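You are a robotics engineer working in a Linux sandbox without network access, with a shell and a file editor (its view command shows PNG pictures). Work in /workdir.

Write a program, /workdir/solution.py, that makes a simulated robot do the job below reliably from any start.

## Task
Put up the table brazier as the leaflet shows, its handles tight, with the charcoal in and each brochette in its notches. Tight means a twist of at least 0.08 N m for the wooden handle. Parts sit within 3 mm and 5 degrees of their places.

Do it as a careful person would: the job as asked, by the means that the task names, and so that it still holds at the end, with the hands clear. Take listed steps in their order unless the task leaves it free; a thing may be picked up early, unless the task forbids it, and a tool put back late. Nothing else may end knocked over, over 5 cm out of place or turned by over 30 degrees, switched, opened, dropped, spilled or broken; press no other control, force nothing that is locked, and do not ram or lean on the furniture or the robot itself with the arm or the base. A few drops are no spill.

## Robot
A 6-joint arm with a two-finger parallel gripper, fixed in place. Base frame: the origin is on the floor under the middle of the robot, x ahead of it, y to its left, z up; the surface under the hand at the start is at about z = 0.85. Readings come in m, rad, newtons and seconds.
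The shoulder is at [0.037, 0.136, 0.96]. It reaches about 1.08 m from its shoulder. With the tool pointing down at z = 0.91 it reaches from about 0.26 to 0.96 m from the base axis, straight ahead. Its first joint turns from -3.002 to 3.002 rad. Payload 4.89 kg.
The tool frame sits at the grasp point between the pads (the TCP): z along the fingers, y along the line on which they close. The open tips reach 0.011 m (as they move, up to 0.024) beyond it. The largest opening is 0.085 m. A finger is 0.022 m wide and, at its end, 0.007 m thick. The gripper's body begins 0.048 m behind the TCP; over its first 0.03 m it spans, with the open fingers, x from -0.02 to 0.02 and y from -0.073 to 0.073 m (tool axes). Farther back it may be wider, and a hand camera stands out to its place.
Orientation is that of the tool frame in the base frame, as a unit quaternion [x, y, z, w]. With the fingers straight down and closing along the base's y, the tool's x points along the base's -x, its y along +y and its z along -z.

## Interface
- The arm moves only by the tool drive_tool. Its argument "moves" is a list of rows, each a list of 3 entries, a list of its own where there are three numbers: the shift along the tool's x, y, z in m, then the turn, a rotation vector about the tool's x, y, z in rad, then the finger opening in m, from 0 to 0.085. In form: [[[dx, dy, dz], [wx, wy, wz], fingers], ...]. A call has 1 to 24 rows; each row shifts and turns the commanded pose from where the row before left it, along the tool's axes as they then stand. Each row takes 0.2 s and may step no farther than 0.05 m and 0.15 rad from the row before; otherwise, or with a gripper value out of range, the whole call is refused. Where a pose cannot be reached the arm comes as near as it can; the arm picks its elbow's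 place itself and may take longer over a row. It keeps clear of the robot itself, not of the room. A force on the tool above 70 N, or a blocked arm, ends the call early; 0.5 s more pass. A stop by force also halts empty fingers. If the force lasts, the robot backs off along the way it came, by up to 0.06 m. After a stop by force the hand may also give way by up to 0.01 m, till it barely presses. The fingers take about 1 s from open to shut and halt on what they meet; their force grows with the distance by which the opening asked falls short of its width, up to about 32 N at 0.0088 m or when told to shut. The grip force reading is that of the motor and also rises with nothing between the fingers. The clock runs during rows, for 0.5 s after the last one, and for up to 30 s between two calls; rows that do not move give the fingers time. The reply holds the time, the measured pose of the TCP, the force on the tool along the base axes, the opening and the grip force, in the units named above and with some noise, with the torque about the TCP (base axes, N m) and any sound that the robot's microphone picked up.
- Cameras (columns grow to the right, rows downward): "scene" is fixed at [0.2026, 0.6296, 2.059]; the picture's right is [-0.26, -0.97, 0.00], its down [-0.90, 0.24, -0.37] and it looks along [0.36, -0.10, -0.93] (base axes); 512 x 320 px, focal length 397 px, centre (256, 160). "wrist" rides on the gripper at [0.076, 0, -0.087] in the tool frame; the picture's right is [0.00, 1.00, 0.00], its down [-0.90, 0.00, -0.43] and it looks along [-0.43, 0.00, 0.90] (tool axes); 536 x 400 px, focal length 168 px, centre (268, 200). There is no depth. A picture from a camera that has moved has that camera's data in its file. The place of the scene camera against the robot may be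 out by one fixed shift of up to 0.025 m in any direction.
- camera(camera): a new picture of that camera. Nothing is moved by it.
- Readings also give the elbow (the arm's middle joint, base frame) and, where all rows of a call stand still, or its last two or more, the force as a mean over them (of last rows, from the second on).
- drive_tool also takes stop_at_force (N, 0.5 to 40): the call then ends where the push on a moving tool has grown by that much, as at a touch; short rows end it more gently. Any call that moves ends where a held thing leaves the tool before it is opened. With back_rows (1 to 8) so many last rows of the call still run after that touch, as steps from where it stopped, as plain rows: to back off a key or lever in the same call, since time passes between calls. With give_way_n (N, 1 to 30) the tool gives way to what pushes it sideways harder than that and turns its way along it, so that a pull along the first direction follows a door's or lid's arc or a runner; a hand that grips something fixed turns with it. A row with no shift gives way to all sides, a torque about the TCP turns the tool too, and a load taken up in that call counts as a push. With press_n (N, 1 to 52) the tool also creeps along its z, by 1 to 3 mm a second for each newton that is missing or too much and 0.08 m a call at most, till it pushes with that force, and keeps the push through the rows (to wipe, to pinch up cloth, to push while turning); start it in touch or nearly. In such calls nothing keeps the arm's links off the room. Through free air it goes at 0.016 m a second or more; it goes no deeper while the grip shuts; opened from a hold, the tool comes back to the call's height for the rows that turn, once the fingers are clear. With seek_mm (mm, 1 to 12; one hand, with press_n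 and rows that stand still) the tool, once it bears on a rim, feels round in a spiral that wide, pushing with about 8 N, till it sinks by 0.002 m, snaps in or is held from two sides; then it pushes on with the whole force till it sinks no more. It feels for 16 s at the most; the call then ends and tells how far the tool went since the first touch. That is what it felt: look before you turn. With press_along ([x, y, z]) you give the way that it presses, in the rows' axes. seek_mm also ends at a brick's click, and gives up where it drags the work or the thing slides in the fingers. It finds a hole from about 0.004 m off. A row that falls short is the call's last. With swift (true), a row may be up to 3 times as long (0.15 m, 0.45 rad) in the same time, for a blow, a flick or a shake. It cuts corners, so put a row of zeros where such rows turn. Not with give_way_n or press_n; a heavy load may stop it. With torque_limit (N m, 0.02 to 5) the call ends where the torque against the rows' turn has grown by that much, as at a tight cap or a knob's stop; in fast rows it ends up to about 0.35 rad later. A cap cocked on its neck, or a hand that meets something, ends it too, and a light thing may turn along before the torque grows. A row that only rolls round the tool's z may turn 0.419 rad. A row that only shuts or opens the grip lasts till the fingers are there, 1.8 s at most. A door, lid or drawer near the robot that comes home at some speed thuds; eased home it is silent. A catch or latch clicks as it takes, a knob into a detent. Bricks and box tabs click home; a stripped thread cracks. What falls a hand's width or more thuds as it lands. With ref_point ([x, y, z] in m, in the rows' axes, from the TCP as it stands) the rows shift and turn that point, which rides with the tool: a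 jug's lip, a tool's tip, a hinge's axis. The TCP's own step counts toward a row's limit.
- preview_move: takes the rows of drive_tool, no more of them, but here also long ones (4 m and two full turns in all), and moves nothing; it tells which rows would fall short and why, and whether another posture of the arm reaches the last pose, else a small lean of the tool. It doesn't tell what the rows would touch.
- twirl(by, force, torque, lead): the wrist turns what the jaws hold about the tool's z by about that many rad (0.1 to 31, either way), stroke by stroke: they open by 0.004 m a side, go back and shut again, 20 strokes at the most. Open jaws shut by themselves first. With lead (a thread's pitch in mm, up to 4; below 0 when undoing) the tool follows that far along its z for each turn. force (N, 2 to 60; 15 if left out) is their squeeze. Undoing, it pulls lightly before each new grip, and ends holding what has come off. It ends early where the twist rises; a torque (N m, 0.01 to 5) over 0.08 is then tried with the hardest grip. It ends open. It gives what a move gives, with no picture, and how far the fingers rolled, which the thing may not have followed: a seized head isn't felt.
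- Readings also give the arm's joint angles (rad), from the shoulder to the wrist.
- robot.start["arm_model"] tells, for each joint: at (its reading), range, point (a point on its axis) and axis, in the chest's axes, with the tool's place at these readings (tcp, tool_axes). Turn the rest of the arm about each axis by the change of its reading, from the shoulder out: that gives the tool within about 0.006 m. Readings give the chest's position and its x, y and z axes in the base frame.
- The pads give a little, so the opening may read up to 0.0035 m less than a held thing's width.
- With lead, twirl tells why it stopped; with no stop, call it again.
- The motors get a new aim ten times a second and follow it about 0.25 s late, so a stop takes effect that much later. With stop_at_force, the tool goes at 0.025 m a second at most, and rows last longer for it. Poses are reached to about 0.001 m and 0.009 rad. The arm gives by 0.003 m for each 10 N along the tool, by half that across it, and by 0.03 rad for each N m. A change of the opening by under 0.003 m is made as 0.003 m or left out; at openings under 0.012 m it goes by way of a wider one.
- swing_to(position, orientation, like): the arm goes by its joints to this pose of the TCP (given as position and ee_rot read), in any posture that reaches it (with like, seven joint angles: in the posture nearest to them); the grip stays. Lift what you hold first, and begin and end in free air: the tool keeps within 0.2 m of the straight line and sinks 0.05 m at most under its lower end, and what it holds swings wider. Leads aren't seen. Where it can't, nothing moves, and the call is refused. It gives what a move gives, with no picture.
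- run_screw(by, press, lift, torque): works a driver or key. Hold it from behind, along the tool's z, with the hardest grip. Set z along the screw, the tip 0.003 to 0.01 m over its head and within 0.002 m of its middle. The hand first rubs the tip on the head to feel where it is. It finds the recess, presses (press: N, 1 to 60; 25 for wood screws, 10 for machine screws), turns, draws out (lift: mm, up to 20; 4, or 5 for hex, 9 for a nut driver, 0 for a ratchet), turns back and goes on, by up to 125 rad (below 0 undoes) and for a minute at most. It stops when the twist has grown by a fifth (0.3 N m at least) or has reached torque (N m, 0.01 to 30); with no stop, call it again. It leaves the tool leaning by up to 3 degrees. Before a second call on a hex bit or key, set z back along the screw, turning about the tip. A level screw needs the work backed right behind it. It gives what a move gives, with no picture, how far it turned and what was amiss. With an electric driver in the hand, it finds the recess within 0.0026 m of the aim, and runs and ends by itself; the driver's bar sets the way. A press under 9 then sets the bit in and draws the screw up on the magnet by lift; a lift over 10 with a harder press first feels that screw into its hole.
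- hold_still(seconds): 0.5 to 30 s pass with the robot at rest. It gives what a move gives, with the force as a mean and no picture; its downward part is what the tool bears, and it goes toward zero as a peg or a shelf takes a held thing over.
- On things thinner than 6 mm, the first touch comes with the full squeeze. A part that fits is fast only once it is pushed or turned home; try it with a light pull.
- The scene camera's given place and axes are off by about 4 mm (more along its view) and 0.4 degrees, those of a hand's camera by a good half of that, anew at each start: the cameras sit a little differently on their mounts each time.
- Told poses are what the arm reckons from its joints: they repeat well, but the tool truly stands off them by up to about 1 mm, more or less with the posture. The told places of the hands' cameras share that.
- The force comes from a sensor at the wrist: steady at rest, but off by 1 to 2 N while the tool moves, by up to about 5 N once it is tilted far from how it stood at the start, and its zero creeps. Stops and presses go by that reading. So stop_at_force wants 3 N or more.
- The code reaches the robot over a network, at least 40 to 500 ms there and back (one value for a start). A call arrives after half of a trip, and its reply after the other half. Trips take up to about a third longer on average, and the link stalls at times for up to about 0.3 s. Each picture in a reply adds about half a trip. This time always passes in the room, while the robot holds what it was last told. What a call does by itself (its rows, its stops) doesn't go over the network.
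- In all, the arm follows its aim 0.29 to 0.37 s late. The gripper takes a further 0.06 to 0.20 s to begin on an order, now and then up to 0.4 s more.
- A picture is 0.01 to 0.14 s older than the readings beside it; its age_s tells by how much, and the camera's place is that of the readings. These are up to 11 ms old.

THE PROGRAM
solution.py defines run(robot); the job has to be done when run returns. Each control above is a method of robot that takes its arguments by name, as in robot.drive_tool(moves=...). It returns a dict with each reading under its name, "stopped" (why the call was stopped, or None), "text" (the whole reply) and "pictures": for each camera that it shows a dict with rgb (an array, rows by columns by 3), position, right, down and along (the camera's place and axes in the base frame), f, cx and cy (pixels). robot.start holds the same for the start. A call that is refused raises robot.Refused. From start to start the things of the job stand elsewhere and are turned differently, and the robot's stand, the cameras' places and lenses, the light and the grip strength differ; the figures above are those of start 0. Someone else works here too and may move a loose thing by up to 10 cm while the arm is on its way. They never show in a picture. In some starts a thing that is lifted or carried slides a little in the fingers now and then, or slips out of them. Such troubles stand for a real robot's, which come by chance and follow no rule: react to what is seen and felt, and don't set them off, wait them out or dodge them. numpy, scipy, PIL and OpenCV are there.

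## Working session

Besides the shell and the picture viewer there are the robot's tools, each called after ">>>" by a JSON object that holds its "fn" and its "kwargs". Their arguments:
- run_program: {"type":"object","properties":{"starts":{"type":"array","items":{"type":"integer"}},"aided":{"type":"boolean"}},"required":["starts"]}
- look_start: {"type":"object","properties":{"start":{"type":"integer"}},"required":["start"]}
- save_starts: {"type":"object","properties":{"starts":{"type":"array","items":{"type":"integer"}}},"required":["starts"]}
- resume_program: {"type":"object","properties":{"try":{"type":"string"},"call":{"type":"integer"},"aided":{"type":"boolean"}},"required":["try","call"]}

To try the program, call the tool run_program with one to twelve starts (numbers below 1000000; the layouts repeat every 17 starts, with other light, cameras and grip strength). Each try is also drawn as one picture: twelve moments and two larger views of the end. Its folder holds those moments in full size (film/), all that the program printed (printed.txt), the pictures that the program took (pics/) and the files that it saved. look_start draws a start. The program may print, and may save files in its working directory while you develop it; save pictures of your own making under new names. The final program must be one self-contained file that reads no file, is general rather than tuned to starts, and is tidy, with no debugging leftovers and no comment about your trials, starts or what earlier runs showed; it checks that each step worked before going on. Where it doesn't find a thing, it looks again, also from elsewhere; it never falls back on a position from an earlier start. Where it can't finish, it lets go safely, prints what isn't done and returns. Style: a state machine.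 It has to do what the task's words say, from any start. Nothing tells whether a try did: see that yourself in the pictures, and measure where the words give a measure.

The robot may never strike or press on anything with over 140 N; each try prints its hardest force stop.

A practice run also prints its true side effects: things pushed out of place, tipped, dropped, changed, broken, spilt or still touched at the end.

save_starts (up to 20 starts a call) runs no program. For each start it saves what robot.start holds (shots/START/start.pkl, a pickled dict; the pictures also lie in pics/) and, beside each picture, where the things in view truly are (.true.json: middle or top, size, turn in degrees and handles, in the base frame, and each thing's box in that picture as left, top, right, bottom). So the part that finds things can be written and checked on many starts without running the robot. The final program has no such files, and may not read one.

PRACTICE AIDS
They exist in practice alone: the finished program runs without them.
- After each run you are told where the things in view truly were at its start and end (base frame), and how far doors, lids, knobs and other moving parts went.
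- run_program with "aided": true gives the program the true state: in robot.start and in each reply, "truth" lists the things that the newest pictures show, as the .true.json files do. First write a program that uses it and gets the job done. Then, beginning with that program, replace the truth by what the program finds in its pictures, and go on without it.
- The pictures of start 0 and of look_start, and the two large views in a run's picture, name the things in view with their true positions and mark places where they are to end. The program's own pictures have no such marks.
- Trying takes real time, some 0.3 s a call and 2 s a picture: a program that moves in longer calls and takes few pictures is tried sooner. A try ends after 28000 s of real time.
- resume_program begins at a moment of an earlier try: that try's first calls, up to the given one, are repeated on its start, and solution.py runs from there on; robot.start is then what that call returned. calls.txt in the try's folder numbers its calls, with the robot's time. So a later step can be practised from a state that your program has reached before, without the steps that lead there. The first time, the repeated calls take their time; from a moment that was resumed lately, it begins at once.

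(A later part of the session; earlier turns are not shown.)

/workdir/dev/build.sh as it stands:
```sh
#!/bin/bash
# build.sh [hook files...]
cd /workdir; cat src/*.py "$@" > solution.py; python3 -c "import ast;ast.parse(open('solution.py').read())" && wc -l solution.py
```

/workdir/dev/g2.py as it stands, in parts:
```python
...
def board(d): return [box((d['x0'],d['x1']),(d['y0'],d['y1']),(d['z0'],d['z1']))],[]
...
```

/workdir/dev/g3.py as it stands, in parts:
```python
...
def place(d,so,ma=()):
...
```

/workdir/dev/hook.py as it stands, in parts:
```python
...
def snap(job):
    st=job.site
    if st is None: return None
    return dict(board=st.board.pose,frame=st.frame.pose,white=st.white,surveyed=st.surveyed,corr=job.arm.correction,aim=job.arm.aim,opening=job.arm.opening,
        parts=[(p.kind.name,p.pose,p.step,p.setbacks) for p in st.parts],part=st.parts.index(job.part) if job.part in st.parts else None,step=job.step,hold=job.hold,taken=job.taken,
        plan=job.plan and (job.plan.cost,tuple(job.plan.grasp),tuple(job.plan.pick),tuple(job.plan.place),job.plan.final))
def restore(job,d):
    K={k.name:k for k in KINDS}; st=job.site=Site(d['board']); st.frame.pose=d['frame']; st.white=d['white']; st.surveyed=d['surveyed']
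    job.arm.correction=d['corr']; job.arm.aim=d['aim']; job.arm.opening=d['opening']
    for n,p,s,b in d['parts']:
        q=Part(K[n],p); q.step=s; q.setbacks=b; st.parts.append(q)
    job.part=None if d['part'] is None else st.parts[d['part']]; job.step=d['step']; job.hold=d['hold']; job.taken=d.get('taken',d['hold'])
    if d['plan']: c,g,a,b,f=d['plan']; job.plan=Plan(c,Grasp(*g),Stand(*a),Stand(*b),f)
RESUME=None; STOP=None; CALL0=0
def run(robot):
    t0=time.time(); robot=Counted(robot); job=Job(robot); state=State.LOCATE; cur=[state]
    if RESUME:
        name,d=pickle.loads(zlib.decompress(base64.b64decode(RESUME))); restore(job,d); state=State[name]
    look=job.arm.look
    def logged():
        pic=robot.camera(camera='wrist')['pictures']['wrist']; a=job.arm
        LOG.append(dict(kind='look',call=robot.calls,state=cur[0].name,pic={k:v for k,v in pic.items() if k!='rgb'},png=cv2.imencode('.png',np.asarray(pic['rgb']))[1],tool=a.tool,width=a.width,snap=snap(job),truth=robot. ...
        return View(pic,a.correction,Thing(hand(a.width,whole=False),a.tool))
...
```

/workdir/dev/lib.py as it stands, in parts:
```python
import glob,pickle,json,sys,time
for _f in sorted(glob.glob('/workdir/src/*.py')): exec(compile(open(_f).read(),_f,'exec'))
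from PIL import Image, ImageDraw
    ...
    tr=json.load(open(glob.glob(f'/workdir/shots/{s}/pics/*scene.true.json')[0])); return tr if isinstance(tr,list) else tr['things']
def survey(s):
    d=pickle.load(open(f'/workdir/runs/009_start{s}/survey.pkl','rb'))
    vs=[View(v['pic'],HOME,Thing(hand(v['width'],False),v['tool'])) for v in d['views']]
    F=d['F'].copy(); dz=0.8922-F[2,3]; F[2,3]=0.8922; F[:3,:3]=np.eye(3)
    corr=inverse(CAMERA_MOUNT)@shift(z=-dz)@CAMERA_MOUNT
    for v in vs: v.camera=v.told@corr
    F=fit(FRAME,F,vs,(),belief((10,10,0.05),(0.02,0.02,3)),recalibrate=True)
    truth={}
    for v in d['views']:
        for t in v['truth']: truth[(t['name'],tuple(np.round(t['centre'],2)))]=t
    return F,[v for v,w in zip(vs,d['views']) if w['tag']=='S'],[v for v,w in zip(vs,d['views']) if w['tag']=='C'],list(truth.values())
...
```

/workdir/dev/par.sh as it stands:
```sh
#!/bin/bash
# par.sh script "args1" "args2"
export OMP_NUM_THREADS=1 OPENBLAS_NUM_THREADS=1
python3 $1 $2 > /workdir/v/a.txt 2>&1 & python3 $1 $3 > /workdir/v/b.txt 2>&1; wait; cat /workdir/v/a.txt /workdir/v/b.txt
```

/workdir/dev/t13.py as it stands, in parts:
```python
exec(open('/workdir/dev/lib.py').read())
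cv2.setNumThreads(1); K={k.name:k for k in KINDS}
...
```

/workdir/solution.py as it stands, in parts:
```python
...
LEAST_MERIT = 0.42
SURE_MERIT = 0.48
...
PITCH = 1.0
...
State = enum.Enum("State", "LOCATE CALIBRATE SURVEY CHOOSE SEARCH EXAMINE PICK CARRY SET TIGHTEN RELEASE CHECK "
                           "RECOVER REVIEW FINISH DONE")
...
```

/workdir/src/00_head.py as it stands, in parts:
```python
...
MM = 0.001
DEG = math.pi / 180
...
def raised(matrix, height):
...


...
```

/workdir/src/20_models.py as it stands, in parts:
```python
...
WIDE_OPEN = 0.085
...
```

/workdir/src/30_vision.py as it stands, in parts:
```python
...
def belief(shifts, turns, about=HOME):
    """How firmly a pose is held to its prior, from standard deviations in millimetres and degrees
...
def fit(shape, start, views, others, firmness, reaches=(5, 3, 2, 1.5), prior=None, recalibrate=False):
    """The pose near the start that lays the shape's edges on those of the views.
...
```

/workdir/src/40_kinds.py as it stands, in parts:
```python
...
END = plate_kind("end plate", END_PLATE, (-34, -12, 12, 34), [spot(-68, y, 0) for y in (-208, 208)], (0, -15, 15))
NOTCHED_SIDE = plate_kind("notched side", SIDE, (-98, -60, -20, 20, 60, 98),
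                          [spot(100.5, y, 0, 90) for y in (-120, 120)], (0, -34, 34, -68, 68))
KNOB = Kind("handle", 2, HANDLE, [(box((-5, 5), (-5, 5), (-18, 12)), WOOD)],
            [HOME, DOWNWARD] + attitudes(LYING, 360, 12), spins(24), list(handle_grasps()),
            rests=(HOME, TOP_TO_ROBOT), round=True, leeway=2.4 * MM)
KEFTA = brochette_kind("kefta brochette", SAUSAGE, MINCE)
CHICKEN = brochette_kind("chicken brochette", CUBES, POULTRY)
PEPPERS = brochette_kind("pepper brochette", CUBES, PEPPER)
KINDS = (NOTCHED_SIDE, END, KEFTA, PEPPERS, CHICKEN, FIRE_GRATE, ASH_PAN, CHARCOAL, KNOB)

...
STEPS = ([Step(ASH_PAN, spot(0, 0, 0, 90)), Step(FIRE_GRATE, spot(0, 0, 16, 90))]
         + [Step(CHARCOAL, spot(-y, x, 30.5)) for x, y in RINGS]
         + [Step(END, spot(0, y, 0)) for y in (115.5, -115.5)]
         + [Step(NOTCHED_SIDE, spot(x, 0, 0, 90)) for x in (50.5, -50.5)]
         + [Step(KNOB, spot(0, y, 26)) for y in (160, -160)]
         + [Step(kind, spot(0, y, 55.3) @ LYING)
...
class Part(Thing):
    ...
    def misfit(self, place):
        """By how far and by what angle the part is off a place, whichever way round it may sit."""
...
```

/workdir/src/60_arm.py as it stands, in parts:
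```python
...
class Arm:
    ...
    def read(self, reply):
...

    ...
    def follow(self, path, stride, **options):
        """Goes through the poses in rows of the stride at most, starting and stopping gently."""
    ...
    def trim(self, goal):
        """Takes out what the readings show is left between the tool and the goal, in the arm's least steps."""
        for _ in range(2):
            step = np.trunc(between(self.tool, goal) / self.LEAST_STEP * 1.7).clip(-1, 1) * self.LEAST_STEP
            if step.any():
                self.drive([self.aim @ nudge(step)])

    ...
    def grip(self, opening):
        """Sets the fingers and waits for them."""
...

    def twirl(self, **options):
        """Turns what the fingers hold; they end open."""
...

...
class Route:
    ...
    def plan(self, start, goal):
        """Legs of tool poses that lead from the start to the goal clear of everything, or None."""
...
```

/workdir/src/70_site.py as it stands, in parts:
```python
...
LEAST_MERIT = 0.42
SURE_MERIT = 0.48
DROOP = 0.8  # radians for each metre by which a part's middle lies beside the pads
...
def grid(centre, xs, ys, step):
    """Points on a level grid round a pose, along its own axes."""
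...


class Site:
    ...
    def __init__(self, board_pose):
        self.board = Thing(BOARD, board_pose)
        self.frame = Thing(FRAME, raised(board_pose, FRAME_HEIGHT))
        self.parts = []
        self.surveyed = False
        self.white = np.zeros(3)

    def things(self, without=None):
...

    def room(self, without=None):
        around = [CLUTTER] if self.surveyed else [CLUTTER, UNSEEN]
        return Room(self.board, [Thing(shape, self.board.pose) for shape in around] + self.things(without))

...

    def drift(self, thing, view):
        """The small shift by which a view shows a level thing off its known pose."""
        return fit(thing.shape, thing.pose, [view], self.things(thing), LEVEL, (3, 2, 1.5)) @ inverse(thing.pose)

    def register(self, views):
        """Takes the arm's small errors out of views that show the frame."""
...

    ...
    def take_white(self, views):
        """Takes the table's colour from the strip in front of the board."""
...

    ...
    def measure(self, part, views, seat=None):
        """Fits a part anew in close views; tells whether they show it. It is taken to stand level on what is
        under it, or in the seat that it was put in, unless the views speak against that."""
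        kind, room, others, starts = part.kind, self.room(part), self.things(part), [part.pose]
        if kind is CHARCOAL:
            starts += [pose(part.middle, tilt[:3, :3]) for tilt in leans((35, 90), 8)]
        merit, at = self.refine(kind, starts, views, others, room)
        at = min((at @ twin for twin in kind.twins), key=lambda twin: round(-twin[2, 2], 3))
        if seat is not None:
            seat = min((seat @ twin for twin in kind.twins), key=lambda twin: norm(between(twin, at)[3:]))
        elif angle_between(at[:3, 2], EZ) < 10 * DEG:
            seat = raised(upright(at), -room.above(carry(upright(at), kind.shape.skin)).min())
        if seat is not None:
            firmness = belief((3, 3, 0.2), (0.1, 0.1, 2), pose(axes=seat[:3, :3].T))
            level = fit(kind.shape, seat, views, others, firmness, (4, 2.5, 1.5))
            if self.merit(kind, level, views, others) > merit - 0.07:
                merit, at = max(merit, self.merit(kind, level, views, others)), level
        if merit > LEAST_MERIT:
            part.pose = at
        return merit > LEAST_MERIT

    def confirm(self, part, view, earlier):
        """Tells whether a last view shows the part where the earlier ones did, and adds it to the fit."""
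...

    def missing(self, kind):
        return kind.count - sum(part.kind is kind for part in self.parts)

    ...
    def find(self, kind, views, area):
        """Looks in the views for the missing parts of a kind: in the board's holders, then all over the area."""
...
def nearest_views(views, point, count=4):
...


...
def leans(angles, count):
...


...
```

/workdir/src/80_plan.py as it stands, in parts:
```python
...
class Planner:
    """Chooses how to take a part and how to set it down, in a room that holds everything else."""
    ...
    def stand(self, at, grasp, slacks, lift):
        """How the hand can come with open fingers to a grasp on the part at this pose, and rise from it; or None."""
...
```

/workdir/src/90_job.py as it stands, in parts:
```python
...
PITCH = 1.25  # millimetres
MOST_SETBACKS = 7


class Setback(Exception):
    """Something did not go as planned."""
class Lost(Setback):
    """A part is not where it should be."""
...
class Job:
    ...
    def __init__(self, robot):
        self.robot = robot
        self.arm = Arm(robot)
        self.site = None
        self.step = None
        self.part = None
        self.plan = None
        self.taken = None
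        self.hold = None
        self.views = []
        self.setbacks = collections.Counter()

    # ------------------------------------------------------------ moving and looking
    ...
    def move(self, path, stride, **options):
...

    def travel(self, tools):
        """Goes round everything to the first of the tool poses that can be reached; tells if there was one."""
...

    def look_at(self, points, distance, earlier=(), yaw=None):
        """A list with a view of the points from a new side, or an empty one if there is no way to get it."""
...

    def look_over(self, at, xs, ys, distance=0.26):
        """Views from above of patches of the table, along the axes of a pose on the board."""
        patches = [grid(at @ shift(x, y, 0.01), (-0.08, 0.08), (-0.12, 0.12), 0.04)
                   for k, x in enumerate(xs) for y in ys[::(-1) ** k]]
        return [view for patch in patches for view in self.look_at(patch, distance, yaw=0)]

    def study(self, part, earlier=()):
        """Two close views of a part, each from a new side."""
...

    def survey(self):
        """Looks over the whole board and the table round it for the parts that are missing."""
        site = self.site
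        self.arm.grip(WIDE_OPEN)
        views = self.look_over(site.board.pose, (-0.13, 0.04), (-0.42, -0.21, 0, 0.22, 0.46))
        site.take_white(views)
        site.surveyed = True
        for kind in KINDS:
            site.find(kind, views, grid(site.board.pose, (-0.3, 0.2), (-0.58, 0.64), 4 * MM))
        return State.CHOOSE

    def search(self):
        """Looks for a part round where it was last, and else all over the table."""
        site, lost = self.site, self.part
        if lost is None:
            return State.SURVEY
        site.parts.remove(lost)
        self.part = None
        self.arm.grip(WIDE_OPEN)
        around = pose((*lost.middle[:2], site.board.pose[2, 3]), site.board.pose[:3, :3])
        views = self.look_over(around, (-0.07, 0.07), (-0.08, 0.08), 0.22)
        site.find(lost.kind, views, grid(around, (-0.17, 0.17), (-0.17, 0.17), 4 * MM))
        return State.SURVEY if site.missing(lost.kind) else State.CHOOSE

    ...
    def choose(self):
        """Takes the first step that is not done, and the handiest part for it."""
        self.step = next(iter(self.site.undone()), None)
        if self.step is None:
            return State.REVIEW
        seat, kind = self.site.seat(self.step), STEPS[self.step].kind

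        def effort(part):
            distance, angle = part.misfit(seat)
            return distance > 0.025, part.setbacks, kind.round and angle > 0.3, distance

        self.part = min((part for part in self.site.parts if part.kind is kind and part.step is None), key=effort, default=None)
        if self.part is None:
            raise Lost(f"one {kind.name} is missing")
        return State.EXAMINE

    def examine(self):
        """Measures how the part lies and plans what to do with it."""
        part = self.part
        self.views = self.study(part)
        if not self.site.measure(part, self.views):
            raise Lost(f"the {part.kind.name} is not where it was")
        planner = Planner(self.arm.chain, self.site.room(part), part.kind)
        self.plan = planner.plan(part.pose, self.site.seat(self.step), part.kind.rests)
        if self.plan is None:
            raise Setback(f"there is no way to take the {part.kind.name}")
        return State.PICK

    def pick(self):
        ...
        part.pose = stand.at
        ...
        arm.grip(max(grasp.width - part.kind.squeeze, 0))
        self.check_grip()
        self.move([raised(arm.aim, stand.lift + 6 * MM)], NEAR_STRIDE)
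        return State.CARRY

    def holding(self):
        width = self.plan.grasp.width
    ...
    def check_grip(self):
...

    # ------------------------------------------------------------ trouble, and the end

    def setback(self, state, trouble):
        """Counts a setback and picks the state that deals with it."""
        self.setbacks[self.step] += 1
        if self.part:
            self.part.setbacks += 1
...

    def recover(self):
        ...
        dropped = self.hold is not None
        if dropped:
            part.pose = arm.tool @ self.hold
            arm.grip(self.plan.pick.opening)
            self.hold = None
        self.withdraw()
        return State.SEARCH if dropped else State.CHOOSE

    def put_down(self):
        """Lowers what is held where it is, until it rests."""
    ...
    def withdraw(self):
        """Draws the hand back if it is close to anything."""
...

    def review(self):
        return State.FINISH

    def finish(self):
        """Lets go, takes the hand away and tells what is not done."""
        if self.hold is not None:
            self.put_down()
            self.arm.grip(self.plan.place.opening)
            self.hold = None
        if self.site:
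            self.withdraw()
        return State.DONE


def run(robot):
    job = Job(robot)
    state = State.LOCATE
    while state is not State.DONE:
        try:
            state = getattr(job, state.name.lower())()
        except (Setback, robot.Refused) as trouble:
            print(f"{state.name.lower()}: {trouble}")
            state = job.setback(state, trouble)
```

```bash
cd /workdir && cat > dev/ed.py <<'EOF'
def sub(f,a,b):
    s=open(f).read(); assert s.count(a)==1,(f,a,s.count(a)); open(f,'w').write(s.replace(a,b))
def cut(f,a,b,new):
    s=open(f).read(); i=s.index(a); j=s.index(b,i) if b else len(s); open(f,'w').write(s[:i]+new+s[j:])
HEAD,SHAPE,MODELS,VISION,KINDS,ROOM,SEARCH,ARM,SITE,PLAN,JOB=sorted(__import__('glob').glob('/workdir/src/*.py'))
HOOK='/workdir/dev/hook.py'
EOF
python3 - <<'EOF'
exec(open('/workdir/dev/ed.py').read())
sub(SITE,'''tells whether they show it. It is taken to stand level on what is
        under it, or in the seat''','''returns the merit. It is taken to stand level on what is
        under it, or in the seat''')
sub(SITE,'leans((35, 90), 8)]','leans((15, 40, 90), 8)]')
sub(SITE,'''        return merit > LEAST_MERIT

''','''        return merit

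''')
sub(SITE,'''    def missing(self, kind):
''','''    def audit(self, views):
        """Forgets the loose parts that the views do not show where they were."""
        for part in [part for part in self.parts if part.step is None]:
            near, others = nearest_views(views, part.middle), self.things(part)
            at = fit(part.shape, part.pose, near, others, belief(2, 2), (3, 2, 1.5))
            if self.merit(part.kind, at, near, others) < LEAST_MERIT:
                self.parts.remove(part)

    def missing(self, kind):
''')
sub(SITE,'SURE_MERIT = 0.48','SURE_MERIT = 0.5')
sub(JOB,'''    def look_over(self, at, xs, ys, distance=0.26):''','''    def look_over(self, at, xs, ys, distance=0.26, yaw=0):''')
sub(JOB,'self.look_at(patch, distance, yaw=0)]','self.look_at(patch, distance, yaw=yaw)]')
cut(JOB,'    def survey(','    def search(','''    def survey(self):
        """Looks over the whole board and the table round it for the loose parts, each time from elsewhere."""
        site = self.site
        self.arm.grip(WIDE_OPEN)
        xs, ys, distance, yaw = SURVEYS[site.surveys % len(SURVEYS)]
        views = self.look_over(site.board.pose, xs, ys, distance, yaw)
        site.surveys += 1
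        site.take_white(views)
        site.audit(views)
        for kind in KINDS:
            site.find(kind, views, grid(site.board.pose, (-0.36, 0.24), (-0.62, 0.68), 4 * MM))
        return State.CHOOSE

''')
sub(JOB,'''MOST_SETBACKS = 7
''','''MOST_SETBACKS = 8
SURVEYS = (((-0.13, 0.04), (-0.42, -0.21, 0, 0.22, 0.46), 0.26, 0),
           ((-0.25, -0.08, 0.1), (-0.5, -0.3, -0.1, 0.1, 0.3, 0.52), 0.22, 2.6),
           ((-0.22, -0.04, 0.13), (-0.45, -0.27, -0.09, 0.09, 0.27, 0.45), 0.2, -1.5))
''')
sub(SITE,'self.surveyed = False','self.surveys = 0')
sub(SITE,'if self.surveyed else','if self.surveys else')
sub(JOB,'''        part = self.part
        self.views = self.study(part)
        if not self.site.measure(part, self.views):
            raise Lost(f"the {part.kind.name} is not where it was")
        planner = Planner(self.arm.chain, self.site.room(part), part.kind)
        self.plan = planner.plan(part.pose, self.site.seat(self.step), part.kind.rests)
''','''        part, seat = self.part, self.site.seat(self.step)
        self.views = self.study(part)
        if self.site.measure(part, self.views, seat if part.misfit(seat)[0] < 6 * MM else None) < LEAST_MERIT:
            raise Lost(f"the {part.kind.name} is not where it was")
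        self.plan = Planner(self.arm.chain, self.site.room(part), part.kind).plan(part.pose, seat, part.kind.rests)
''')
sub(JOB,'''        self.check_grip()
        self.move([raised(arm.aim, stand.lift''','''        self.check_grip()
        if part.kind is KNOB and self.site.on_stud(part):
            arm.twirl(by=-28, lead=-PITCH)
            arm.grip(0)
        self.move([raised(arm.aim, stand.lift''')
sub(SITE,'''    def drift(self, thing''','''    def on_stud(self, part):
        return any(part.misfit(self.frame.pose @ step.seat)[0] < 0.01 for step in STEPS if step.kind is KNOB)

    def drift(self, thing''')
cut(JOB,'        for _ in range(2):\n            views += site.register','    # ------------------------------------------------------------ trouble','''        for least in (SURE_MERIT, LEAST_MERIT):
            views += site.register(self.study(part, views))
            if bearer is not site.frame:
                site.follow(bearer, views)
            merit = site.measure(part, views, site.seat(self.step))
            distance, angle = part.misfit(site.seat(self.step))
            if merit > least and distance < min(part.kind.leeway + 0.3 * MM * part.setbacks, 2.6 * MM) and angle < 4.3 * DEG:
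                part.step = self.step
                return State.CHOOSE
        if merit < LEAST_MERIT:
            raise Lost(f"the {part.kind.name} is gone from its place")
        raise Setback(f"the {part.kind.name} is off its place by {distance / MM:.1f} mm and {angle / DEG:.1f} degrees")

''')
sub(JOB,'''        return State.SEARCH if dropped else State.CHOOSE
''','''        if dropped:
            return State.SEARCH
        return State.CHOOSE if self.setbacks[self.step] % 3 else State.SURVEY
''')
cut(JOB,'    def review(','def run(','''    def review(self):
        """Looks over the finished brazier; a brochette that seems to have moved is checked anew."""
        site = self.site
        self.arm.grip(WIDE_OPEN)
        views = site.register(self.look_over(site.frame.pose, (-0.03,), (-0.06, 0.06), 0.22))
        for part in [part for part in site.parts if part.kind in BROCHETTES and part not in self.reviewed]:
            seat = site.seat(part.step)
            if site.measure(part, views, seat) < LEAST_MERIT or part.misfit(seat)[0] > 2.4 * MM:
                self.reviewed.append(part)
                self.part, self.step, part.step = part, part.step, None
                return State.CHECK
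        return State.FINISH

    def finish(self):
        """Lets go, takes the hand away and tells what is not done."""
        if self.hold is not None:
            self.put_down()
            self.arm.grip(self.plan.place.opening)
            self.hold = None
        undone = self.site.undone() if self.site else range(len(STEPS))
        print("not done: " + ", ".join(STEPS[step].kind.name for step in undone) if undone else "the brazier is put up")
        if self.site:
            self.withdraw()
            self.travel([raised(self.arm.aim, 0.08), self.home])
        return State.DONE


''')
sub(JOB,'''        self.setbacks = collections.Counter()
''','''        self.reviewed = []
        self.setbacks = collections.Counter()
''')
sub(JOB,'''        self.site = None
''','''        self.home = self.arm.tool
        self.site = None
''')
sub(JOB,'''        self.setbacks[self.step] += 1
''','''        if state is State.FINISH:
            return State.DONE
        self.setbacks[self.step] += 1
''')
sub(JOB,'''        if self.step is None:
            return State.SURVEY if state is State.SURVEY else State.LOCATE
''','''        if self.step is None:
            return State.LOCATE if state is State.CALIBRATE else state
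''')
sub(KINDS,'KINDS = (NOTCHED_SIDE, END, KEFTA, PEPPERS, CHICKEN, FIRE','BROCHETTES = (KEFTA, PEPPERS, CHICKEN)\nKINDS = (NOTCHED_SIDE, END, *BROCHETTES, FIRE')
sub(HOOK,'surveyed=st.surveyed','surveyed=st.surveys'); sub(HOOK,"st.surveyed=d","st.surveys=d"); sub('/workdir/dev/lib.py',"st.surveyed=d","st.surveys=d")
EOF
cat dev/t13.py
```

```text
exec(open('/workdir/dev/lib.py').read())
cv2.setNumThreads(1); K={k.name:k for k in KINDS}
for s in map(int,sys.argv[1:]):
    d=pickle.load(open(f'/workdir/runs/009_start{s}/survey.pkl','rb')); F=shift(*d['F'][:2,3],0.892); site=Site(raised(F,-0.03)); site.surveyed=True
    ch=Chain(pickle.load(open(f'/workdir/shots/{s}/start.pkl','rb')))
    site.parts=[Part(K[n],p) for n,p in pickle.load(open(f'/workdir/v/parts{s}.pkl','rb'))]; out=[]; t=time.time()
    for st in STEPS:
        seat=F@st.seat
        part=min([p for p in site.parts if p.kind is st.kind and not p.step],key=lambda p:norm(p.middle-seat[:3,3]))
        for _ in range(4):
            pl=Planner(ch,site.room(part),part.kind).plan(part.pose,seat,part.kind.rests)
            if not pl: out.append(part.kind.name[:3]+'!!!'); break
            out.append('%s%s%.1f/%d'%(part.kind.name[:3],'' if pl.final else '>',pl.cost,pl.grasp.lean)); part.pose=pl.place.at
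            if pl.final: break
        part.pose=seat; part.step=st
    print(s,' '.join(out),'%.0fs'%(time.time()-t),flush=True)
```

```bash
cd /workdir && sed -i 's/site.surveyed=True/site.surveys=1/' dev/t13.py && dev/build.sh dev/hook.py && (nohup dev/par.sh dev/t13.py "1 2 3 4 5" "6 7 8 9 10" > v/t13.txt 2>&1 &) ; python3 -m pyflakes solution.py 2>/dev/null | head
```

```text
1825 solution.py
```

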